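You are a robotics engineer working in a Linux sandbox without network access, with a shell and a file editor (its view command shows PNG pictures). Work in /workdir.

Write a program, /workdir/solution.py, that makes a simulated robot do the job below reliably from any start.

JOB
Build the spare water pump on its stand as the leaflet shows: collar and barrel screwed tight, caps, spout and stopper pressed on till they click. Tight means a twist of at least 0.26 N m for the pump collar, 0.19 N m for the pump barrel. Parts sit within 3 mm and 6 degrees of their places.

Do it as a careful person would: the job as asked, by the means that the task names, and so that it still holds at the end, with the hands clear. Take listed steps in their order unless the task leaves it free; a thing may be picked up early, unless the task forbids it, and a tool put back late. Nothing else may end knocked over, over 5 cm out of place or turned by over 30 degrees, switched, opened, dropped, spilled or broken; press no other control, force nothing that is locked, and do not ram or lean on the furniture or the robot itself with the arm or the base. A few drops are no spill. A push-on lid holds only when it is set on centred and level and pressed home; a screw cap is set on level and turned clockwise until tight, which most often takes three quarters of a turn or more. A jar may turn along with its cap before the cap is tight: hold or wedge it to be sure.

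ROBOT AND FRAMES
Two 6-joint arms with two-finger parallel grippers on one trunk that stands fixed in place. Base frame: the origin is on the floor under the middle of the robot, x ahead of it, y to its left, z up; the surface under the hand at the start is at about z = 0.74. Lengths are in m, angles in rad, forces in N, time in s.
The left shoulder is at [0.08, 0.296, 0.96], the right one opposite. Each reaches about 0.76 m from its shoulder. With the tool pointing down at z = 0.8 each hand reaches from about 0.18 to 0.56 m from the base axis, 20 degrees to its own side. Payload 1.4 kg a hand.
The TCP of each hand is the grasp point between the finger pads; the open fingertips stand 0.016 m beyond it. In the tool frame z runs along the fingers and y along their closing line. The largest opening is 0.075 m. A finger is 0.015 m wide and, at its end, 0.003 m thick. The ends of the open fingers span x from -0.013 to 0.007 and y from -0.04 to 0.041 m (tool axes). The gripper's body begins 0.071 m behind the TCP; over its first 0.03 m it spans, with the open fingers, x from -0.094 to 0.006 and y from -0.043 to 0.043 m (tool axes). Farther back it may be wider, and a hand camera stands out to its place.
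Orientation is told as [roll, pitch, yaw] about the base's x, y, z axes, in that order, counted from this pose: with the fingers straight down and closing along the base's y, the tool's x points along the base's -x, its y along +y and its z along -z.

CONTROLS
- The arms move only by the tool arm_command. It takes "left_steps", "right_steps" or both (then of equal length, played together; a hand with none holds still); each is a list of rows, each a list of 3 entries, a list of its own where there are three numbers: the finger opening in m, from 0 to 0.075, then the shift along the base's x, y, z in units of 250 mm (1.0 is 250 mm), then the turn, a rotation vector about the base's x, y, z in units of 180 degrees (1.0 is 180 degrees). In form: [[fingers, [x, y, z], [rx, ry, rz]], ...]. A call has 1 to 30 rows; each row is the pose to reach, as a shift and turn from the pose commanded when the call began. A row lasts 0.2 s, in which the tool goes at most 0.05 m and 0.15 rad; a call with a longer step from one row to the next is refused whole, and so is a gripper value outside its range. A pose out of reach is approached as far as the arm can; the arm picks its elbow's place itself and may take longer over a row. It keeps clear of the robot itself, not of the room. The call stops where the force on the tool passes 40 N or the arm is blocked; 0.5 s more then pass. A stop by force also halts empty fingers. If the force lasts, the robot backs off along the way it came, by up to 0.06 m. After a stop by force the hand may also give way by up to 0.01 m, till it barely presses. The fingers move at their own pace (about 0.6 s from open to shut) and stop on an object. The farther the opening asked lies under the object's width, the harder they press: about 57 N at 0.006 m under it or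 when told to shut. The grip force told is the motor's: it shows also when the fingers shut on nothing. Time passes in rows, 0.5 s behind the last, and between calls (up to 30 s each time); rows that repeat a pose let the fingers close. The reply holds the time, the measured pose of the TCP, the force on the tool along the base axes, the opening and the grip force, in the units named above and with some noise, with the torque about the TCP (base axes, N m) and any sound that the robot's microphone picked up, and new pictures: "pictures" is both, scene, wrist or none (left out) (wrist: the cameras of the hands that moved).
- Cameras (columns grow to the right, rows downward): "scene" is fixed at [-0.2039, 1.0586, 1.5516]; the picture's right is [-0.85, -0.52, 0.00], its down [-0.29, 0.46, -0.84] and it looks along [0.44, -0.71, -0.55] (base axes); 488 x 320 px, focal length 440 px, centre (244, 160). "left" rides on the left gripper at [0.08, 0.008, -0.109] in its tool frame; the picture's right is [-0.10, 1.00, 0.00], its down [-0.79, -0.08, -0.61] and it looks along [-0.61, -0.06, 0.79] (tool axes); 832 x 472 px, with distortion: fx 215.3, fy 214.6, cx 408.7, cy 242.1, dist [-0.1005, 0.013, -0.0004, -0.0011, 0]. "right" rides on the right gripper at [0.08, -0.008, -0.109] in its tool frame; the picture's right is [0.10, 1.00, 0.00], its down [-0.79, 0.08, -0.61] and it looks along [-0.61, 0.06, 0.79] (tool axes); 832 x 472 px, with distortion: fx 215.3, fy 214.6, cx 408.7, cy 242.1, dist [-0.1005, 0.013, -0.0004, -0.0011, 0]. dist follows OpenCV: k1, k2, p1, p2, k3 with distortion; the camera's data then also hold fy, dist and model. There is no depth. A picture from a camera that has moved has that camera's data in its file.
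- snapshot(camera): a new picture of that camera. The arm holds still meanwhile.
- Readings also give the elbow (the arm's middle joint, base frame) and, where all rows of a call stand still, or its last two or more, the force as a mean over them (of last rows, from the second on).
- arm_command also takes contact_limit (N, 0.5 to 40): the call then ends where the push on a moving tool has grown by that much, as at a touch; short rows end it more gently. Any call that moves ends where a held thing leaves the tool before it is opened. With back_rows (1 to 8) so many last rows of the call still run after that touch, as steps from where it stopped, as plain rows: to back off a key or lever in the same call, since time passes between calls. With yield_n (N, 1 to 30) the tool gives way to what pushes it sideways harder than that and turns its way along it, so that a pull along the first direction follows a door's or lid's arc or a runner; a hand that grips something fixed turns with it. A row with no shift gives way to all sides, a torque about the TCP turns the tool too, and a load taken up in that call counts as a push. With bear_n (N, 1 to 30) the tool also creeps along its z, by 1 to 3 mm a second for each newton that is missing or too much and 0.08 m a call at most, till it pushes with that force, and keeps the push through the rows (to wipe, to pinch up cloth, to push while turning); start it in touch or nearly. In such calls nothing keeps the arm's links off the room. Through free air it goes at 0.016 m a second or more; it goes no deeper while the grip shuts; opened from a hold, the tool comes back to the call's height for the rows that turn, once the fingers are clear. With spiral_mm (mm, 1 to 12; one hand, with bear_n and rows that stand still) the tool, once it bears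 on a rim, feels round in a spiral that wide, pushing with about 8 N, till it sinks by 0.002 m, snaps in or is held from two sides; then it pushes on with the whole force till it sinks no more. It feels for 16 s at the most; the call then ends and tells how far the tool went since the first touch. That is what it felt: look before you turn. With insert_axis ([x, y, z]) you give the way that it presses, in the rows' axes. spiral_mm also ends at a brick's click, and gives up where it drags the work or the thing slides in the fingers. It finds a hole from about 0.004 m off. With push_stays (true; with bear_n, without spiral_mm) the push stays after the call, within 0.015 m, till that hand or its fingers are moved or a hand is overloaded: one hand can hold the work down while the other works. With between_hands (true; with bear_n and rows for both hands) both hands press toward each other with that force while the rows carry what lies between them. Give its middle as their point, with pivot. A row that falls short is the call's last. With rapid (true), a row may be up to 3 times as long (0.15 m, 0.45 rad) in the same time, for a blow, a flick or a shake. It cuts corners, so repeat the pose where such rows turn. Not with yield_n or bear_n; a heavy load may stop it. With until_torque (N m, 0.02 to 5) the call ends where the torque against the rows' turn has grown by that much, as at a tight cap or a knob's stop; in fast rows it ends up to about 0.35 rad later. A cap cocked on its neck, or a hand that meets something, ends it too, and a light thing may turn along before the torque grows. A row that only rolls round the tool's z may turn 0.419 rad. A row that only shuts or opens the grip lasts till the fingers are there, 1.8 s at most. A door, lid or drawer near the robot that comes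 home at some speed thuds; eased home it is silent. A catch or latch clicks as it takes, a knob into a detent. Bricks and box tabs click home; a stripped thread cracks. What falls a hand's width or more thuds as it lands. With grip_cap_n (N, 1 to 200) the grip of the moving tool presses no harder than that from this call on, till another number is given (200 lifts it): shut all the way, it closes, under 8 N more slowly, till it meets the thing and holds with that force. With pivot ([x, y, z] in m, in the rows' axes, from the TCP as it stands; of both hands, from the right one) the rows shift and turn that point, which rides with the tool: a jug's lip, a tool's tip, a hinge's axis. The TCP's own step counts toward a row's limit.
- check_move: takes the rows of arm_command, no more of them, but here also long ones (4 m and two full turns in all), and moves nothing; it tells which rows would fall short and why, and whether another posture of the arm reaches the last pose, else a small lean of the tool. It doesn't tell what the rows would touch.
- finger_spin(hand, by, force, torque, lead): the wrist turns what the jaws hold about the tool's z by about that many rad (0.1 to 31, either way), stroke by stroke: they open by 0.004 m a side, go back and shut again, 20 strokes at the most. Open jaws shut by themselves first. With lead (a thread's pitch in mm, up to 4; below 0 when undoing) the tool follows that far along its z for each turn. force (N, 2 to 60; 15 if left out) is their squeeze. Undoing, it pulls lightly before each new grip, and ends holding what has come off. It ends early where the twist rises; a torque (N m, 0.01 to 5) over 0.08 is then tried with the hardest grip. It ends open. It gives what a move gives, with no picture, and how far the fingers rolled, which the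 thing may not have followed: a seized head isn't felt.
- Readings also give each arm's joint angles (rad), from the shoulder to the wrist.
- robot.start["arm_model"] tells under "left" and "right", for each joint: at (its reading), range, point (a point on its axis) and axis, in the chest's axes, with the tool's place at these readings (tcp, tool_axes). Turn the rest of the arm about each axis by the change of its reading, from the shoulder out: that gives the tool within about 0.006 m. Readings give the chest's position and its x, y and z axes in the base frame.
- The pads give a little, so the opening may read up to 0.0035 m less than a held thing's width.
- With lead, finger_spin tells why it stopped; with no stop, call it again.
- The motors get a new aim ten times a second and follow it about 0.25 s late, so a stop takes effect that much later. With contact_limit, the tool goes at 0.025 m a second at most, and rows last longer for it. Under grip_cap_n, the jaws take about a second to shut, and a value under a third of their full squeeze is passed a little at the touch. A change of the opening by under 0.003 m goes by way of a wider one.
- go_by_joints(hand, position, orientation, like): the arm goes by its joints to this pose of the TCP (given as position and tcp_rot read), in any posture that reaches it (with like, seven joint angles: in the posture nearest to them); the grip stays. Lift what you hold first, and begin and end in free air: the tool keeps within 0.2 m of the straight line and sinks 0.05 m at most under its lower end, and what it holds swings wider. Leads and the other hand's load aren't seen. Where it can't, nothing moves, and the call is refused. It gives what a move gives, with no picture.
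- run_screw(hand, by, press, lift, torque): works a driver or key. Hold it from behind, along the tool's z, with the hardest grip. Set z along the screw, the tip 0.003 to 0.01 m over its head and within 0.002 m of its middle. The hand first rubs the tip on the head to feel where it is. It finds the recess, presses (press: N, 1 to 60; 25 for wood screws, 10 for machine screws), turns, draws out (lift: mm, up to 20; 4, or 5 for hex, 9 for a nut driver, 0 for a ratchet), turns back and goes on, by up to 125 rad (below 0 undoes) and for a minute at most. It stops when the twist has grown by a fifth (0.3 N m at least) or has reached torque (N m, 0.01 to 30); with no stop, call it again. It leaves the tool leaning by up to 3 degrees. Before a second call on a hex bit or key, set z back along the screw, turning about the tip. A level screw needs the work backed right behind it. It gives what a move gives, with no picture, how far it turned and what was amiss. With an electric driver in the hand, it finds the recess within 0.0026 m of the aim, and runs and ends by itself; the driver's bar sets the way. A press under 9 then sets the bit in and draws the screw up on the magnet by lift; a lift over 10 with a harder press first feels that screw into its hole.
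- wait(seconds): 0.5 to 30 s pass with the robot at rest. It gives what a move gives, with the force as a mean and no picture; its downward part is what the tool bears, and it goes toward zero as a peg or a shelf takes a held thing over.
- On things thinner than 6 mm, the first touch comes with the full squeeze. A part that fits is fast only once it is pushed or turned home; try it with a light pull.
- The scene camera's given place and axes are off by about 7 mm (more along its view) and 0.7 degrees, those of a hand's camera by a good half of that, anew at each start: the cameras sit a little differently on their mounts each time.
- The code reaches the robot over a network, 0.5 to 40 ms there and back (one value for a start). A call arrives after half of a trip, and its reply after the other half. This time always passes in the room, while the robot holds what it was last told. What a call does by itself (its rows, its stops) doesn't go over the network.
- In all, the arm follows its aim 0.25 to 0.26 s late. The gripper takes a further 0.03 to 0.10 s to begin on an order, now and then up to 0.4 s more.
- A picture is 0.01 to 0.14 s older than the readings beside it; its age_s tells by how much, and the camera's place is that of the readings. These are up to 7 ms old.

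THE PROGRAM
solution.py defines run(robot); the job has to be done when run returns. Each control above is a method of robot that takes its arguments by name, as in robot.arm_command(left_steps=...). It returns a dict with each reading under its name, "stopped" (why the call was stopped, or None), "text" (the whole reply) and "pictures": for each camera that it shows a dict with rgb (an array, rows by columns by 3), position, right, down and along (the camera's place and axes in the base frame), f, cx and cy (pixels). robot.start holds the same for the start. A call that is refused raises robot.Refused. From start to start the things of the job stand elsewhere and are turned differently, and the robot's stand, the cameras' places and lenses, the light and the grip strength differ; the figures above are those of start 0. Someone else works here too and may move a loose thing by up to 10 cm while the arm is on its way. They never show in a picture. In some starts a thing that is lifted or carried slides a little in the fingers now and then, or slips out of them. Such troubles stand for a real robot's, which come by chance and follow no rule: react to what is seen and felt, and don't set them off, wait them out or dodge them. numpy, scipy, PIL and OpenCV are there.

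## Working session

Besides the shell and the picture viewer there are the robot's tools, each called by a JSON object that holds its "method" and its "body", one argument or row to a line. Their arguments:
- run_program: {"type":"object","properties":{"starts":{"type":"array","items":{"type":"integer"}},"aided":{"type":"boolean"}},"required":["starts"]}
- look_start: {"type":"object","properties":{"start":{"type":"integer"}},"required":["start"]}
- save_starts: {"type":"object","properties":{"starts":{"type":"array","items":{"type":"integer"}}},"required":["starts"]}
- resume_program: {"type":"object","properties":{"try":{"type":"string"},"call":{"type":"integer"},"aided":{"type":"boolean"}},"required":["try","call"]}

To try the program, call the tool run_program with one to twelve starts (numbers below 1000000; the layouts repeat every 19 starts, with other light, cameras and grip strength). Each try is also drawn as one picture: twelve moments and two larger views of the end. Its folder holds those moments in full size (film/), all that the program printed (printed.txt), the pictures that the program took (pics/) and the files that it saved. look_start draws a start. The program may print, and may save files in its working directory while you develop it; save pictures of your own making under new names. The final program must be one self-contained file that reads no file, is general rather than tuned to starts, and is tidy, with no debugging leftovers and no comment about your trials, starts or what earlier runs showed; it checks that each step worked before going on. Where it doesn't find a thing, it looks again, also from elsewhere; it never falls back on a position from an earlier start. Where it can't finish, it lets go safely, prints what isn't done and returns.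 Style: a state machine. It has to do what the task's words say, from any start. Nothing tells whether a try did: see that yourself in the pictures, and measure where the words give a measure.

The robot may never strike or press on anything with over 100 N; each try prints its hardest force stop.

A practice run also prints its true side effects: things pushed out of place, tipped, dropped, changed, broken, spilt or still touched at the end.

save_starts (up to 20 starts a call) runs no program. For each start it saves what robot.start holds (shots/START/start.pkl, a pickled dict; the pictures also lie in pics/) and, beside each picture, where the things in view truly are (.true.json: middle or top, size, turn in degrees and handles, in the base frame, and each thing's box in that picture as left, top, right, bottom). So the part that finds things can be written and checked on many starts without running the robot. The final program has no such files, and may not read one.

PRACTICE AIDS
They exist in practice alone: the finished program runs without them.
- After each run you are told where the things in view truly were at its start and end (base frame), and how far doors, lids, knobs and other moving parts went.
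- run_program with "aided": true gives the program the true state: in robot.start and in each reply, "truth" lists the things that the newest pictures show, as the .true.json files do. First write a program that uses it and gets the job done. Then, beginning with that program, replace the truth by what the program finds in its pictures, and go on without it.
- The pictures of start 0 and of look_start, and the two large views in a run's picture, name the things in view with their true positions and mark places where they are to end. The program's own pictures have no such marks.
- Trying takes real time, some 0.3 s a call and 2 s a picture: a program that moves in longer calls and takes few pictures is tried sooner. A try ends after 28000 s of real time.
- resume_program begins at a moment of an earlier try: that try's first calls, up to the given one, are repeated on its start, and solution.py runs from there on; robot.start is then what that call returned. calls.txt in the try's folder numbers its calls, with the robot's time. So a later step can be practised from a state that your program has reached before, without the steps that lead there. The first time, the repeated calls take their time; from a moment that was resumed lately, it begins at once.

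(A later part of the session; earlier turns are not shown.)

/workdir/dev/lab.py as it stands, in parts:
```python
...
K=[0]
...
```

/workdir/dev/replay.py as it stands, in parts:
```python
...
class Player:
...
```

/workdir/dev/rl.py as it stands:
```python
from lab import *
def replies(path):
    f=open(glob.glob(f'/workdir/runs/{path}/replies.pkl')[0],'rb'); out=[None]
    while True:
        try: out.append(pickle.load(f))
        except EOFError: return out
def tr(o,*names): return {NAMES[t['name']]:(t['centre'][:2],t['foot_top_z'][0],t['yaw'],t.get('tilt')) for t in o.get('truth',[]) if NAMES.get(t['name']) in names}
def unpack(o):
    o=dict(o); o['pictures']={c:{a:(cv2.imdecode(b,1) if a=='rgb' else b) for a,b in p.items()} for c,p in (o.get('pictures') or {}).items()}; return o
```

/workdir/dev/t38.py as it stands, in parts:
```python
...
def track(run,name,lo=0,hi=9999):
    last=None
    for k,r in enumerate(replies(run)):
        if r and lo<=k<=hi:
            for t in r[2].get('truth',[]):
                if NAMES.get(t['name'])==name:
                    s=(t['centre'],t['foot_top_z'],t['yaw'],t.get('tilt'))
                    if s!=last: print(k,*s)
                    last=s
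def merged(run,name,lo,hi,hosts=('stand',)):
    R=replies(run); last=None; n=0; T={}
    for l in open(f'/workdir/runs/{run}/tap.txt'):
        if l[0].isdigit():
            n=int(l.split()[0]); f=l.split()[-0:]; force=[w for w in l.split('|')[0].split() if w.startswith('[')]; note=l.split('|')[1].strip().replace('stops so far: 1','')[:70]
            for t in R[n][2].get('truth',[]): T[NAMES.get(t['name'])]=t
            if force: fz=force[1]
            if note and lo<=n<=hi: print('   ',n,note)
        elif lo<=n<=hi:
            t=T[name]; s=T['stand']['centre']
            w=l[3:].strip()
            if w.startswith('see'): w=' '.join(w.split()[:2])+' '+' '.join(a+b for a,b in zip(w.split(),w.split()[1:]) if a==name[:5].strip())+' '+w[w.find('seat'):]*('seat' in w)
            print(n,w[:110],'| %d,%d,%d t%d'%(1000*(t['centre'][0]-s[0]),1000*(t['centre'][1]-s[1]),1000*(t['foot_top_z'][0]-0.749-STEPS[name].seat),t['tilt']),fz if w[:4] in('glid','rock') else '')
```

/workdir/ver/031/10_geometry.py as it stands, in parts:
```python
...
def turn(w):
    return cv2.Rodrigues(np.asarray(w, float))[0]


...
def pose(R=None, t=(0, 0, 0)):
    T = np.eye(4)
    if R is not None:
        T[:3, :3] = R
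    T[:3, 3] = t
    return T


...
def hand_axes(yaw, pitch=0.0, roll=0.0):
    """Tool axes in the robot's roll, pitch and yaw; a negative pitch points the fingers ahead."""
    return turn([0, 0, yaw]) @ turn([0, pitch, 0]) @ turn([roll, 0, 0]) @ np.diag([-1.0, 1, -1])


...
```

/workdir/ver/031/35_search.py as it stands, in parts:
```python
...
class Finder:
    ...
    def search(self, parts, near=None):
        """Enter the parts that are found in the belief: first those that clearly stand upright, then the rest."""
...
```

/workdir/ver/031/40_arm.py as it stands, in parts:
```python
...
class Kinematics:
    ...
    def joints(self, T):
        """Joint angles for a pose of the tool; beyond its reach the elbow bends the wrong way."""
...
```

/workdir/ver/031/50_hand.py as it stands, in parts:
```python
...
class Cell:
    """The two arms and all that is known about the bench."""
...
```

```bash
cd /workdir/dev; cat > t39.py <<'EOF'
from t38 import *
import re
for s in map(str,sys.argv[1:]):
    run=glob.glob(f'/workdir/runs/{s}')[0].split('/')[-1]; R=replies(run); T={}; out=[]; cur=None; n=0
    for l in open(f'/workdir/runs/{run}/tap.txt'):
        if l[0].isdigit():
            n=int(l.split()[0])
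            for t in R[n][2].get('truth',[]): T[NAMES.get(t['name'])]=t
        elif l.startswith('## STATE'): state,name=l.split()[2],' '.join(l.split()[3:])
        elif l.startswith('## take'): out.append('\n  '+l.split('take ')[1].split(' open')[0]); k=0
        elif l.startswith('## see') and 'inhand' in l and k<4:
            k+=1; m=re.search(r'inhand\((.*),(.*),(.*)\) p(.*)',l); x,y,z,p=map(float,m.groups())
            sc=re.search(name[:5].strip()+r' +([\d.]+)',l)
            e=re.search(r'seat\((.*?),(.*?),(.*?)\) t([\d.]+)',l); err=''
            if e and k==4 or e and k==2:
                t=T[name]; st=T['stand']['centre']
                err=' dz%+.0f t%.0f/%d'%(float(e.group(3))-1000*(t['foot_top_z'][0]-0.749-STEPS[name].seat),float(e.group(4)),t['tilt'])
            out.append(' %s%s(%.0f,%.0f)p%.0f%s'%(l.split()[2],sc.group(1)[1:] if sc else '-',x,z,p,err))
    print(run,''.join(out))
EOF
python t39.py 031_start21 031_start22 031_start25 031_start31 031_start34
```

```text
031_start21 
  seal:R-15
  seal:L-15 l.69(-4,9)p-15 l.70(-4,10)p-16 dz+1 t2/1 r.55(-5,10)p-16 r.51(-4,10)p-16 dz+1 t0/2
  colla:L-15 l.78(0,13)p-15 l.84(0,13)p-15 dz-0 t1/0 r.30(0,13)p-15 r.52(0,13)p-15 dz+1 t0/1
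  tube:L12 l.70(-1,12)p12 l.58(-1,11)p12 dz+0 t0/0 r.60(0,10)p11 r.53(0,10)p11 dz+2 t0/0
  pin:L0 l.85(-1,11)p-2 l.63(-1,11)p-2 dz+1 t1/2 r.62(-1,11)p-3 r.59(-1,11)p-3 dz+1 t0/3
  valve:L12 l.42(-1,11)p12 l.45(-1,11)p12 dz+1 t2/1 r.56(-1,10)p12 r.60(-1,11)p12 dz+1 t0/0
  sprin:L0 l.45(-0,13)p-1 l.40(0,12)p-1 dz-1 t2/2 r.14(0,12)p-1 r.31(1,12)p-1 dz+0 t0/2
  bello:R44 r.34(-6,12)p45 r.33(-6,12)p46 dz+1 t2/1 l.35(-6,12)p47 l.45(-6,12)p48 dz+4 t0/3
031_start22 
  stand:L12
  seal:L0 l.78(1,11)p-0 l.81(1,12)p-1 dz+1 t2/1 r.41(1,12)p-1 r.63(2,11)p-1 dz+3 t1/2
  colla:L0 l.84(-1,11)p0 l.54(-1,12)p0 dz-0 t1/1 r.43(-1,11)p0 r.48(-1,11)p0 dz+1 t0/1
  tube:L12 l.71(-2,12)p12 l.60(-2,12)p12 dz-1 t0/0 r.57(-1,10)p12 r.58(-1,10)p12 dz+1 t0/0
  pin:R12 r.88(-0,12)p10 r.89(-0,13)p9 dz-1 t3/1 l.69(1,11)p8 l.55(1,11)p8 dz+2 t0/4
  valve:L44 l.39(-0,11)p44 l.44(-0,11)p44 dz+1 t2/2 r.49(0,11)p44 r.59(0,11)p44 dz+1 t0/0
  sprin:L12 l.51(-2,14)p10 l.42(-1,13)p11 dz-1 t0/1 r.25(-1,13)p11 r.21(-1,13)p11 dz-1 t0/2
  bello:R12 r.85(2,11)p11 r.74(2,11)p11 dz-0 t1/0 l.36(2,11)p11 l.47(2,11)p11 dz+1 t0/1
  plung:R12 r.76(1,11)p12 r.81(1,11)p12 dz-1 t0/0 l.73(1,10)p12 l.75(1,10)p12 dz+0 t0/0
  barre:R24 r.32(-2,10)p24 r.35(-3,11)p27 dz+9 t3/14 l.38(-3,11)p27 l.37(-3,11)p27 dz+10 t1/13
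  push :R12 r.65(1,12)p13 r.57(1,12)p14 dz-1 t0/2 l.44(1,11)p15 l.35(1,11)p15 dz+0 t0/3
  spout:R24 r.84(-0,11)p24 r.54(-0,10)p23 dz+1 t2/1 l.23(-0,10)p23 l.27(-0,10)p23 dz-0 t0/1
  stopp:R12 r.41(-2,10)p12 r.63(-2,11)p11
  stopp:L0 l.62(0,13)p-0 l.86(-1,16)p-1 dz-3 t1/0 r.48(1,12)p-2 r.32(1,12)p-2 dz+0 t0/2
031_start25 
  seal:L0 l.78(1,12)p-1 l.71(2,12)p-1 dz+1 t1/1 r.46(2,12)p-1 r.54(2,12)p-1 dz+1 t0/2
  colla:L0 l.62(0,11)p0 l.70(0,11)p0 dz-1 t0/0 r.23(0,11)p0 r.50(0,11)p0 dz+1 t0/0
  tube:L0 l.34(0,13)p-0 l.70(0,13)p-0 dz-1 t0/0 r.60(1,12)p-0 r.54(1,12)p-0 dz+1 t1/1
  pin:L0 l.50(0,10)p-0 l.53(0,10)p-0 dz-0 t1/1 r.55(1,9)p-1 r.55(1,9)p-1 dz+2 t0/1
  valve:L12 l.51(0,12)p12 l.50(0,13)p12 dz-1 t1/1 r.56(1,12)p11 r.63(1,12)p11 dz+0 t0/1
  sprin:L0 l.36(-1,7)p-1 l.35(1,4)p-2 dz+2 t2/1 r.29(1,4)p-2 r.50(1,4)p-2 dz+2 t0/2
  bello:L24 l.48(-0,11)p24 l.39(0,12)p23 dz+1 t1/2 r.39(0,12)p24 r.37(0,12)p24 dz+1 t0/1
  plung:L12 l.38(4,10)p12 l.67(4,11)p12 dz+0 t1/1 r.64(4,10)p12 r.69(4,10)p12 dz+1 t0/1
  barre:L-15 l.78(0,2)p-14 l.53(0,1)p-15 dz+1 t1/1 r.30(0,1)p-15 r.46(0,1)p-15 dz+1 t0/1
  push :L12 l.21(0,12)p12 l.42(-0,12)p14 dz-0 t1/1 r.46(0,11)p15 r.42(0,11)p15 dz+2 t0/3
  spout:R24 r.75(0,29)p23 r.39(0,28)p23 dz+1 t1/0 l.33(0,28)p23 l.44(0,28)p23 dz+1 t0/1
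  stopp:L52 l.39(-3,12)p52 l.52(-3,12)p52 dz+2 t1/0 r.53(-2,11)p52 r.20(-2,11)p52 dz+2 t0/0
031_start31 
  bello:L0 l-(1,12)p-0 l-(0,12)p1
  stand:R24
  stand:R24
  seal:L12 l.80(-2,10)p11 l.76(-2,10)p11 dz-0 t1/1 r.55(-2,10)p11 r.47(-2,10)p11 dz+0 t1/2
  colla:L12 l.56(-1,11)p12 l.57(-0,11)p12 dz+0 t0/1 r.36(-0,11)p12 r.47(-0,11)p12 dz+0 t0/0
  tube:L24 l.74(1,14)p25 l.65(1,14)p25 dz-1 t1/1 r.59(2,12)p24 r.62(2,12)p24 dz+2 t0/1
  pin:L12 l.82(0,11)p11 l.70(-0,11)p11 dz+0 t2/2 r.67(1,9)p10 r.67(1,9)p11 dz+2 t0/1
  valve:R12 r.44(-3,8)p12 r.52(-3,8)p12 dz-0 t2/0 l.64(-3,7)p12 l.71(-3,7)p12 dz-0 t0/0
  sprin:L12 l.35(-2,12)p10 l.36(-1,11)p9 dz-0 t3/2 r.35(-1,11)p9 r.23(-1,11)p9 dz+1 t0/3
  bello:L12 l.46(-4,8)p12 l.42(-4,8)p12 dz+2 t2/2 r.36(-4,8)p12 r.37(-4,8)p12 dz+1 t1/1
  plung:R12 r.76(1,11)p12 r.82(1,11)p11 dz+1 t1/1 l.66(1,11)p11 l.77(1,11)p12 dz+1 t1/1
  barre:R12 r.66(1,10)p12 r.81(1,10)p12 dz+0 t0/0 l.43(1,10)p12 l.51(1,10)p12 dz+0 t0/0
  push :R12 r.44(-1,9)p11 r.48(-1,8)p11 dz+0 t1/4 l.45(-0,7)p12 l.42(-0,7)p12 dz+2 t0/3
  spout:R12 r.86(-3,28)p11 r.67(-3,28)p12 dz-1 t1/1 l.37(-3,27)p11 l.40(-3,27)p11 dz+0 t0/1
  stopp:R0 r.85(-0,13)p-2 r.58(-1,13)p-3 dz-3 t1/2 l.57(1,10)p-3 l.41(1,10)p-3 dz+1 t0/3
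  stopp:R0 r-(-0,12)p-0 r.48(-2,11)p-3 dz-0 t3/1 l.40(-0,10)p-3 l.21(-1,10)p-3 dz+2 t0/3
  stopp:R0 r-(-0,13)p0 r.56(-1,13)p-2 dz+0 t3/1 l.54(0,12)p-2 l.42(0,12)p-2 dz+3 t0/2
031_start34 
  bello:L0 l.33(-1,10)p0 l-(-2,11)p1
  stand:L12
  seal:L12 l.78(2,14)p11 l.81(2,14)p11 dz+1 t0/1 r.51(2,14)p11 r.62(2,14)p11 dz+1 t0/2
  colla:L44 l.50(-2,7)p44 l.38(-2,8)p44 dz+1 t0/0 r.18(-2,8)p44 r.31(-2,8)p44 dz+1 t0/1
  tube:L12 l.79(1,13)p13 l.64(1,13)p12 dz-1 t0/0 r.62(2,11)p12 r.62(2,11)p12 dz+1 t0/0
  pin:L12 l.67(-0,12)p12 l.84(-0,13)p10 dz-0 t1/2 r.66(1,11)p9 r.64(1,11)p9 dz+1 t0/3
  valve:L12 l.57(-0,10)p12 l.58(-0,10)p12 dz+0 t0/1 r.55(0,10)p12 r.63(0,10)p12 dz+1 t0/0
  sprin:L12 l.48(-2,14)p11 l.37(-1,11)p10 dz+1 t2/1 r.30(-1,11)p10 r.22(-1,11)p10 dz+1 t0/2
  bello:L12
  bello:L12
  bello:L12 l.75(-0,11)p13 l.56(0,10)p13 dz+2 t1/2 r.27(0,10)p13 r.24(0,10)p13 dz+1 t0/1
  plung:L24 l.53(-4,5)p22 l.64(-4,5)p22 dz+2 t1/2 r.68(-4,6)p23 r.68(-4,6)p23 dz+1 t0/1
  barre:R36 r.79(-1,10)p36 r.59(-1,10)p36 dz+0 t1/0 l.42(-1,10)p36 l.53(-1,10)p36 dz+1 t0/0
  push :L12 l.58(-0,11)p13 l.49(-0,12)p13 dz-1 t1/1 r.42(-0,11)p13 r.35(-0,11)p14 dz+0 t0/1
  spout:R36 r.66(-2,14)p25 r.51(-1,13)p25 dz+1 t1/1 l.22(-2,13)p25 l.30(-2,13)p25 dz-0 t0/1
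  stopp:R0 r.87(-0,11)p-2 r.84(-0,12)p-3
  stopp:L12 l.45(-0,11)p12 l.73(2,12)p-14 dz+1 t25/1 r.23(3,9)p-15 l.72(4,14)p-15
```

```bash
cd /workdir; grep -A16 "take barre" runs/031_start25/tap.txt | cut -c1-150 | grep -v camer; grep -A16 "take plung" runs/031_start34/tap.txt | cut -c1-150| grep -v camer;  grep -A12 "take sprin" runs/031_start25/tap.txt | cut -c1-150| grep -v camer; cd dev; python -c "
from t38 import *
track('031_start34','bellows',14,300)"
```

```text
## take barre:L-15 open 18 cost 2.1
519 left_=30 [0.2078,-0.1987,0.8463] [-1.4,3.5,-0.2] [0.04,-0.03,-0.02] 0.0731 | 
## see l finge 0.22 spout 0.63 barre 0.90 holde 0.37 push  0.51 
521 left_=13 [0.2059,-0.2002,0.845] [1.8,-3.1,-0.1] [0.04,-0.05,-0.05] 0.0731 | 
## settle (1.7,0.3,2.6) lag (-0.5,1.1,1.2)
522 left_=19 [0.2053,-0.201,0.8037] [-1.5,-0.2,-0.9] [0.04,0.02,-0.02] 0.0731 | 
523 left_=13 [0.2033,-0.1995,0.7959] [3.8,-7.6,-0.7] [0.08,0.0,0.02] 0.0731 | 
## settle (-0.5,1.8,-6.3) lag (-0.9,0.1,6.3)
524 left_=3 grip_=50 [0.2024,-0.1989,0.7956] [-0.5,0.1,-0.3] [0.0,0.03,0.02] 0.0534 | 
525 left_=10 [0.2034,-0.1982,0.8301] [-1.6,2.6,-1.0] [-0.03,-0.07,0.02] 0.0534 | 
## see l finge 0.25 barre 0.78 push  0.55  inhand(0.0,-0.1,2.1) p-14.1
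## STATE fit barrel
527 left_=30 [0.2905,-0.0164,0.9165] [1.4,-3.6,0.2] [-0.05,-0.01,0.04] 0.0536 | 
528 left_=17 [0.4162,0.0806,0.9922] [-1.8,2.6,-2.1] [-0.01,0.05,-0.01] 0.0536 | 
## take plung:L24 open 18 cost 0.4
329 left_=27 [0.3786,-0.1482,0.8372] [-2.9,3.6,0.1] [0.0,0.04,0.06] 0.0516 | 
## see l finge 0.93 spout 0.82 barre 0.82 plung 0.70 stopp 0.80 
331 left_=13 [0.3773,-0.1514,0.8283] [-1.4,1.7,-1.3] [-0.03,0.02,-0.01] 0.0516 | 
## settle (0.9,0.2,0.0) lag (-0.4,0.7,2.5)
332 left_=19 [0.3768,-0.1532,0.7956] [2.4,-1.2,1.5] [0.01,0.01,-0.03] 0.0516 | 
333 left_=13 [0.3753,-0.1502,0.7869] [2.3,-2.3,0.3] [0.01,0.01,0.02] 0.0516 | 
## settle (-0.9,1.8,-4.7) lag (-0.3,0.5,2.9)
334 left_=3 grip_=30 [0.3751,-0.1498,0.7867] [2.7,-1.9,0.5] [0.06,0.0,-0.01] 0.0326 | 
335 left_=9 [0.3734,-0.1482,0.8156] [-1.4,1.2,-0.9] [-0.03,-0.04,0.01] 0.0326 | 
## see l finge 0.89 spout 0.81 barre 0.68 plung 0.53 stopp 0.75  inhand(-4.1,0.0,5.3) p22.4
## STATE fit plunger
337 left_=15 [0.4211,0.0848,0.9361] [3.8,-2.3,0.5] [-0.02,0.06,-0.04] 0.0326 | 
## see l finge 0.88 colla 0.75 holde 0.27 stand 0.29 bello 0.55 plung 0.64 spout 0.76  seat(-5.1,-5.4,22.5) t1.4 inhand(-4.1,0.0,5.4) p22.5
## take sprin:L0 open 18 cost 0.3
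235 left_=15 [0.5565,0.3561,0.8178] [-5.1,-1.5,-0.2] [0.0,-0.03,0.01] 0.0507 | 
## see l finge 0.76 sprin 0.52 
237 left_=13 [0.5559,0.356,0.8104] [1.8,0.1,0.3] [0.01,0.05,0.0] 0.0507 | 
## settle (-0.6,-0.5,-1.0) lag (0.6,0.6,3.0)
238 left_=18 [0.5581,0.3566,0.7795] [2.5,1.0,0.0] [-0.03,0.03,0.01] 0.0507 | 
239 left_=13 [0.5532,0.3554,0.7732] [-1.4,1.1,-0.8] [-0.01,0.02,-0.01] 0.0507 | 
## settle (-3.3,-1.2,-4.9) lag (2.4,1.0,6.8)
240 left_=3 grip_=30 [0.5546,0.3557,0.7748] [-1.3,-0.5,-0.9] [-0.03,-0.02,0.01] 0.0323 | 
241 left_=8 [0.5524,0.3569,0.7999] [6.5,0.8,-2.4] [0.01,-0.09,-0.03] 0.0319 | 
## see l finge 0.72 sprin 0.36  inhand(-1.3,0.2,7.0) p-0.6
14 [0.366, 0.131, 0.769] [0.749, 0.789] 43.0 0
19 [0.366, 0.13, 0.769] [0.749, 0.789] 43.0 0
20 [0.364, 0.13, 0.8] [0.779, 0.82] 43.0 1
22 [0.318, 0.19, 0.807] [0.787, 0.828] 56.0 1
23 [0.318, 0.191, 0.807] [0.787, 0.828] 56.0 1
24 [0.318, 0.195, 0.775] [0.755, 0.796] 57.0 1
25 [0.316, 0.196, 0.769] [0.749, 0.79] 56.0 1
27 [0.317, 0.196, 0.769] [0.749, 0.789] 56.0 0
285 [0.386, 0.189, 0.769] [0.749, 0.789] 62.0 0
287 [0.405, 0.188, 0.769] [0.749, 0.789] 60.0 0
```

```bash
cd /workdir/dev; cat > t40.py <<'EOF'
from replay import *
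def moves(run):
    P=Player(run,1); cell=Cell(P); out=[]
    for n,(name,kw,o) in enumerate(P.R[1:],1):
        if name!='arm_command': continue
        side='left' if 'left_steps' in kw else 'right'; arm=cell.arms[side=='right']; K=arm.kinematics
        rows=kw[side+'_steps']; A=[pose(turn(np.array(r)*np.pi)@arm.aim[:3,:3],arm.aim[:3,3]+np.array(t)*0.25) for f,t,r in rows]
        roll,pitch,yaw=o[side+'_tcp_rot']; read=pose(hand_axes(yaw,pitch,roll),o[side+'_position'])
        q0=arm.q if hasattr(arm,'q') else K.joints(arm.aim); a0=K.joints(arm.aim)
        stop=o['stopped'] or 'out of reach' in o['text']
        arm.q=K.joints(read); Q=np.array([K.joints(T) for T in A])
        out.append(dict(n=n,side=side,q0=q0,a0=a0,Q=Q,q=arm.q,stop=bool(stop),force=np.array(o[side+'_contact_force']),torque=np.array(o[side+'_wrist_torque']),gap=o[side+'_finger_gap'],kw={k:v for k,v in kw.items() if 'steps' not in k},K=K,t=o['time_s'],ja=o[side+'_joint angles']))
        arm.aim=read if stop else A[-1]
    return out
if __name__=='__main__':
    D={s:moves(f'031_start{s}') for s in (20,21,22,25,29,31,34)}; D[0]=moves('030_start0')
    for d in D.values():
        for m in d: m.pop('K')
    pickle.dump(D,open('/workdir/ck/moves.pkl','wb'))
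EOF
python t40.py; cat > t41.py <<'EOF'
import pickle,numpy as np
np.set_printoptions(precision=1,suppress=True,linewidth=200)
D=pickle.load(open('/workdir/ck/moves.pkl','rb'))
for s,d in D.items():
  for side in('left','right'):
    tr=[m for m in d if m['side']==side and not m['stop'] and len(m['Q'])>8 and np.abs(m['Q'][-1]-m['Q'][-2]).max()<1e-6 and not m['kw']]
    if len(tr)<8: continue
    e=np.array([m['Q'][-1]-m['q'] for m in tr])*1000; v=np.array([m['Q'][-1]-m['Q'][-5] for m in tr])
    band=[];sag=[]
    for j in range(6):
        p,n=e[v[:,j]>0.02,j],e[v[:,j]<-0.02,j]
        band.append((np.median(p)-np.median(n))/2 if len(p) and len(n) else np.nan); sag.append((np.median(p)+np.median(n))/2 if len(p) and len(n) else np.nan)
    st=[m for m in d if m['side']==side and not m['stop'] and len(m['Q'])==13 and np.abs(m['Q'][-1]-m['Q'][-2]).max()>1e-4]
    es=np.array([m['Q'][-1]-m['q'] for m in st])*1000
    print(s,side[0],len(tr),'band',np.array(band),'sag',np.array(sag),'| settled',len(st),*( (np.median(es,0),'sd',1.48*np.median(abs(es-np.median(es,0)),0)) if len(st)>5 else ()))
EOF
python t41.py
```

```text
20 l 10 band [ 4.1 12.6  5.3  8.8  6.3  6.4] sag [ 1.6 -0.2 -2.  -0.5 -0.6 -0.1] | settled 10 [ 0.2 -3.  -0.5 -1.8 -0.9 -0.2] sd [0.7 1.4 2.4 1.9 2.1 1. ]
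20 r 30 band [ 3.9 13.5 12.2  nan 10.2  9.2] sag [-0.8  3.9 -4.6  nan -0.5 -0.3] | settled 0
21 l 51 band [ 4.3 11.2 11.1 13.   8.7  9. ] sag [-2.1 -0.6 -3.4  0.5 -0.8 -1.5] | settled 45 [-0.7 -3.4 -4.2  2.7 -1.3 -0.1] sd [1.1 1.6 3.5 2.4 1.8 1.4]
21 r 27 band [ 5.9 13.4  9.2 12.6  8.4  8.2] sag [ 1.9 -4.1 -2.6  3.1  9.   5.9] | settled 7 [ 6.9 -5.5 -1.3  6.2 13.  12.5] sd [ 1.   5.3 10.4  7.2  5.3  0.9]
22 l 45 band [ 1.4 12.1 10.5 11.3  7.4  4.6] sag [ 1.8  1.  -6.9  4.   0.2  0.1] | settled 64 [ 1.1 -2.5 -7.1  4.8  1.1 -1.9] sd [1.4 3.1 7.2 4.9 2.4 2.9]
22 r 33 band [ 6.4 12.6 11.6 12.1 11.3  9. ] sag [ 3.8 -1.1 -4.5  5.   3.9  5.5] | settled 78 [  6.4  -2.4 -10.8   8.4   8.9  10.2] sd [ 4.1  4.4 13.6 12.   6.4  5.6]
25 l 38 band [ 4.1 10.9  9.1 10.5 11.   6.4] sag [-1.   0.8 -3.4  0.8 -1.9 -0.4] | settled 137 [-1.2 -7.6  0.   1.  -1.  -2.2] sd [2.3 4.4 6.  4.9 3.1 2.6]
25 r 31 band [ 6.1  5.4  6.  18.3  8.3  3.9] sag [  3.8 -13.6   3.6   2.4  10.   13.6] | settled 6 [ 17.4 -12.8  -3.5  14.9  22.5  29.2] sd [1.  3.5 4.4 5.4 3.2 2.8]
29 r 30 band [ 4.5 12.   9.8  7.4  8.1  9.1] sag [-0.7  2.7 -3.9  3.8  0.9  0.3] | settled 0
31 l 42 band [ 7.4  8.2  9.5 10.7  7.2  8.7] sag [-5.  -1.3 -8.6  0.6 -4.  -8.7] | settled 55 [ -4.  -18.2  11.9  -8.1  -7.5 -11.2] sd [ 2.3 11.3 14.   8.1  3.9  1.9]
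31 r 42 band [ 3.7 12.2 10.2  7.5  9.6  3.3] sag [-0.4  0.6 -2.9  1.4  0.7 -2.2] | settled 106 [  1.   -2.9  -3.4   0.4  -0.6 -11.1] sd [1.2 3.  3.3 2.9 2.1 2.7]
34 l 48 band [ 5.3 11.6  7.6  7.9  8.5  6.1] sag [-2.8  0.6 -4.   2.2 -0.3  0.8] | settled 139 [ 4.4 -4.9 -8.5  5.8 17.7  7.8] sd [ 5.7  5.5 13.8 10.8 11.6  5. ]
34 r 39 band [ 8.4 13.   6.5 13.7 10.3  7.9] sag [ 1.8 -6.5  9.4 -4.7  4.7  8.1] | settled 20 [ 7.3 -9.9  6.9 -3.5  5.9 14.4] sd [3.2 1.7 4.6 5.3 6.5 2.9]
0 l 40 band [ 3.8 10.9  8.4  9.2  9.3  6. ] sag [-0.3  0.6 -5.6  5.  -1.4  2.2] | settled 74 [ 0.3 -2.6 -4.6  3.4 -0.8 -1.1] sd [1.3 2.9 3.7 3.2 1.8 2.4]
0 r 26 band [ 5.8  6.  11.6 11.7  5.8  5. ] sag [ 1.1  0.6 -9.7 11.   7.1  4.6] | settled 0
```

```bash
cd /workdir/dev; cat > t42.py <<'EOF'
import pickle,numpy as np
np.set_printoptions(precision=0,suppress=True,linewidth=200)
D=pickle.load(open('/workdir/ck/moves.pkl','rb'))
for s,lo,hi in ((25,519,523),(34,329,333),(25,235,239),(25,247,259)):
    for m in D[s]:
        if lo<=m['n']<=hi and m['side']=='left': print(s,m['n'],len(m['Q']),'q',np.round(m['q']*1000),'aim-q',(m['Q'][-1]-m['q'])*1000,'daim',(m['Q'][-1]-m['a0'])*1000,m['force'],'t',m['t'])
    print()
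EOF
python t42.py; grep -n "^52[23]\|^33[23]" -A0 ../runs/031_start25/calls.txt | head; sed -n 522,524p ../runs/031_start25/calls.txt | cut -c1-600
```

```text
25 519 30 q [1128. 1028.  881. 1175. 1343. 1657.] aim-q [ 3.  6. -2.  1. -8.  4.] daim [1751. 1102. -834.  -17. -223. 1668.] [-1.  4. -0.] t 1328.0
25 521 13 q [1127. 1032.  884. 1168. 1325. 1663.] aim-q [ 3. -4.  5.  1.  6. -2.] daim [-1. -6. 10. -7. -4. -0.] [ 2. -3. -0.] t 1331.5
25 522 19 q [1130. 1081.  955. 1052. 1329. 1663.] aim-q [ 3. -1.  2.  4.  2. -1.] daim [   3.   52.   68. -114.   -0.    1.] [-2. -0. -1.] t 1335.8
25 523 13 q [1131. 1100.  950. 1053. 1322. 1662.] aim-q [  3. -15.   0.   8.   5.  -1.] daim [ 0.  5. -6.  5. -4. -0.] [ 4. -8. -1.] t 1339.0

34 329 27 q [ 945.  980.  963.  769. 1510. -127.] aim-q [  4.  14.  -3. -11.  -8.   4.] daim [1564. 1060. -751. -439.  -65. -125.] [-3.  4.  0.] t 798.9
34 331 13 q [ 947. 1006.  948.  763. 1501. -129.] aim-q [  1. -16.  22. -13.   1.   5.] daim [-1. -4. 11. -7.  0. -2.] [-1.  2. -1.] t 802.3
34 332 19 q [ 951. 1036. 1025.  647. 1504. -128.] aim-q [ -2.  -7.  19. -10.  -2.   4.] daim [   1.   40.   73. -114.   -0.    0.] [ 2. -1.  2.] t 806.6
34 333 13 q [ 949. 1046. 1039.  636. 1499. -133.] aim-q [ -0. -10.   7.  -4.   1.   8.] daim [-1.  6.  3. -5. -2. -0.] [ 2. -2.  0.] t 809.8

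25 235 15 q [-193. 1030.  927. 1145. 1591. 1401.] aim-q [  2.  22. -29.  20.  11.   6.] daim [ 423. 1121. -816.  -28.   36. 1409.] [-5. -2. -0.] t 584.1
25 237 13 q [-190. 1044.  929. 1138. 1599. 1410.] aim-q [ -1.   6. -26.  22.   2.  -2.] daim [ 0. -2.  4. -5. -1.  1.] [2. 0. 0.] t 587.4
25 238 18 q [-190. 1100.  946. 1069. 1600. 1406.] aim-q [-0. -4. -0.  7.  3.  1.] daim [  0.  46.  44. -84.   2.  -0.] [2. 1. 0.] t 591.6
25 239 13 q [-189. 1102.  968. 1062. 1601. 1409.] aim-q [ -1.  -7. -17.  13.   4.  -1.] daim [ 0. -1.  5. -2.  2.  1.] [-1.  1. -1.] t 594.7

25 248 16 q [  666.   665.  1208.  1259.  1624. -1239.] aim-q [ -1. -15.   5.  -4.   2.  -2.] daim [  8.  32.  34. -41.   8.   7.] [ 3. -2.  0.] t 619.6
25 249 13 q [  667.   653.  1236.  1236.  1625. -1237.] aim-q [ -2. -12.  -5.   4.  -3.  -4.] daim [  0.  -9.  18. -15.  -4.  -0.] [-0.  0. -1.] t 622.8
25 252 13 q [  667.   648.  1228.  1241.  1616. -1237.] aim-q [ -1. -11.   7.  -6.   2.  -3.] daim [-0. -5.  5. -6. -4.  1.] [-1.  0. -0.] t 626.5
25 253 13 q [  667.   650.  1236.  1232.  1618. -1235.] aim-q [ -1. -14.   9.  -6.   1.  -4.] daim [ 0. -0.  9. -8.  1.  0.] [ 1. -1. -0.] t 629.6
25 254 13 q [  669.   644.  1245.  1225.  1621. -1236.] aim-q [-3. -8.  2.  0. -2. -4.] daim [ 0. -1.  2. -1.  0. -0.] [ 1. -0. -0.] t 632.8
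25 257 13 q [  670.   644.  1242.  1230.  1619. -1236.] aim-q [-3. -8.  6. -6. -1. -3.] daim [ 0.  1.  1. -1. -1.  1.] [-2.  2. -1.] t 636.4
25 258 13 q [  668.   646.  1246.  1222.  1620. -1234.] aim-q [ -2. -10.   4.   0.  -2.  -4.] daim [-0.  1.  2. -2. -0.  0.] [ 0. -1. -1.] t 639.6
25 259 13 q [  669.   648.  1245.  1228.  1617. -1236.] aim-q [ -3. -12.   4.  -3.  -0.  -3.] daim [ 0. -0. -0.  2. -1. -0.] [-1. -1. -0.] t 642.7

332:332 831.1 s snapshot
333:333 834.4 s arm_command
--
522:522 1335.8 s arm_command
523:523 1339.0 s arm_command
522 1335.8 s arm_command
523 1339.0 s arm_command
524 1340.3 s arm_command
```

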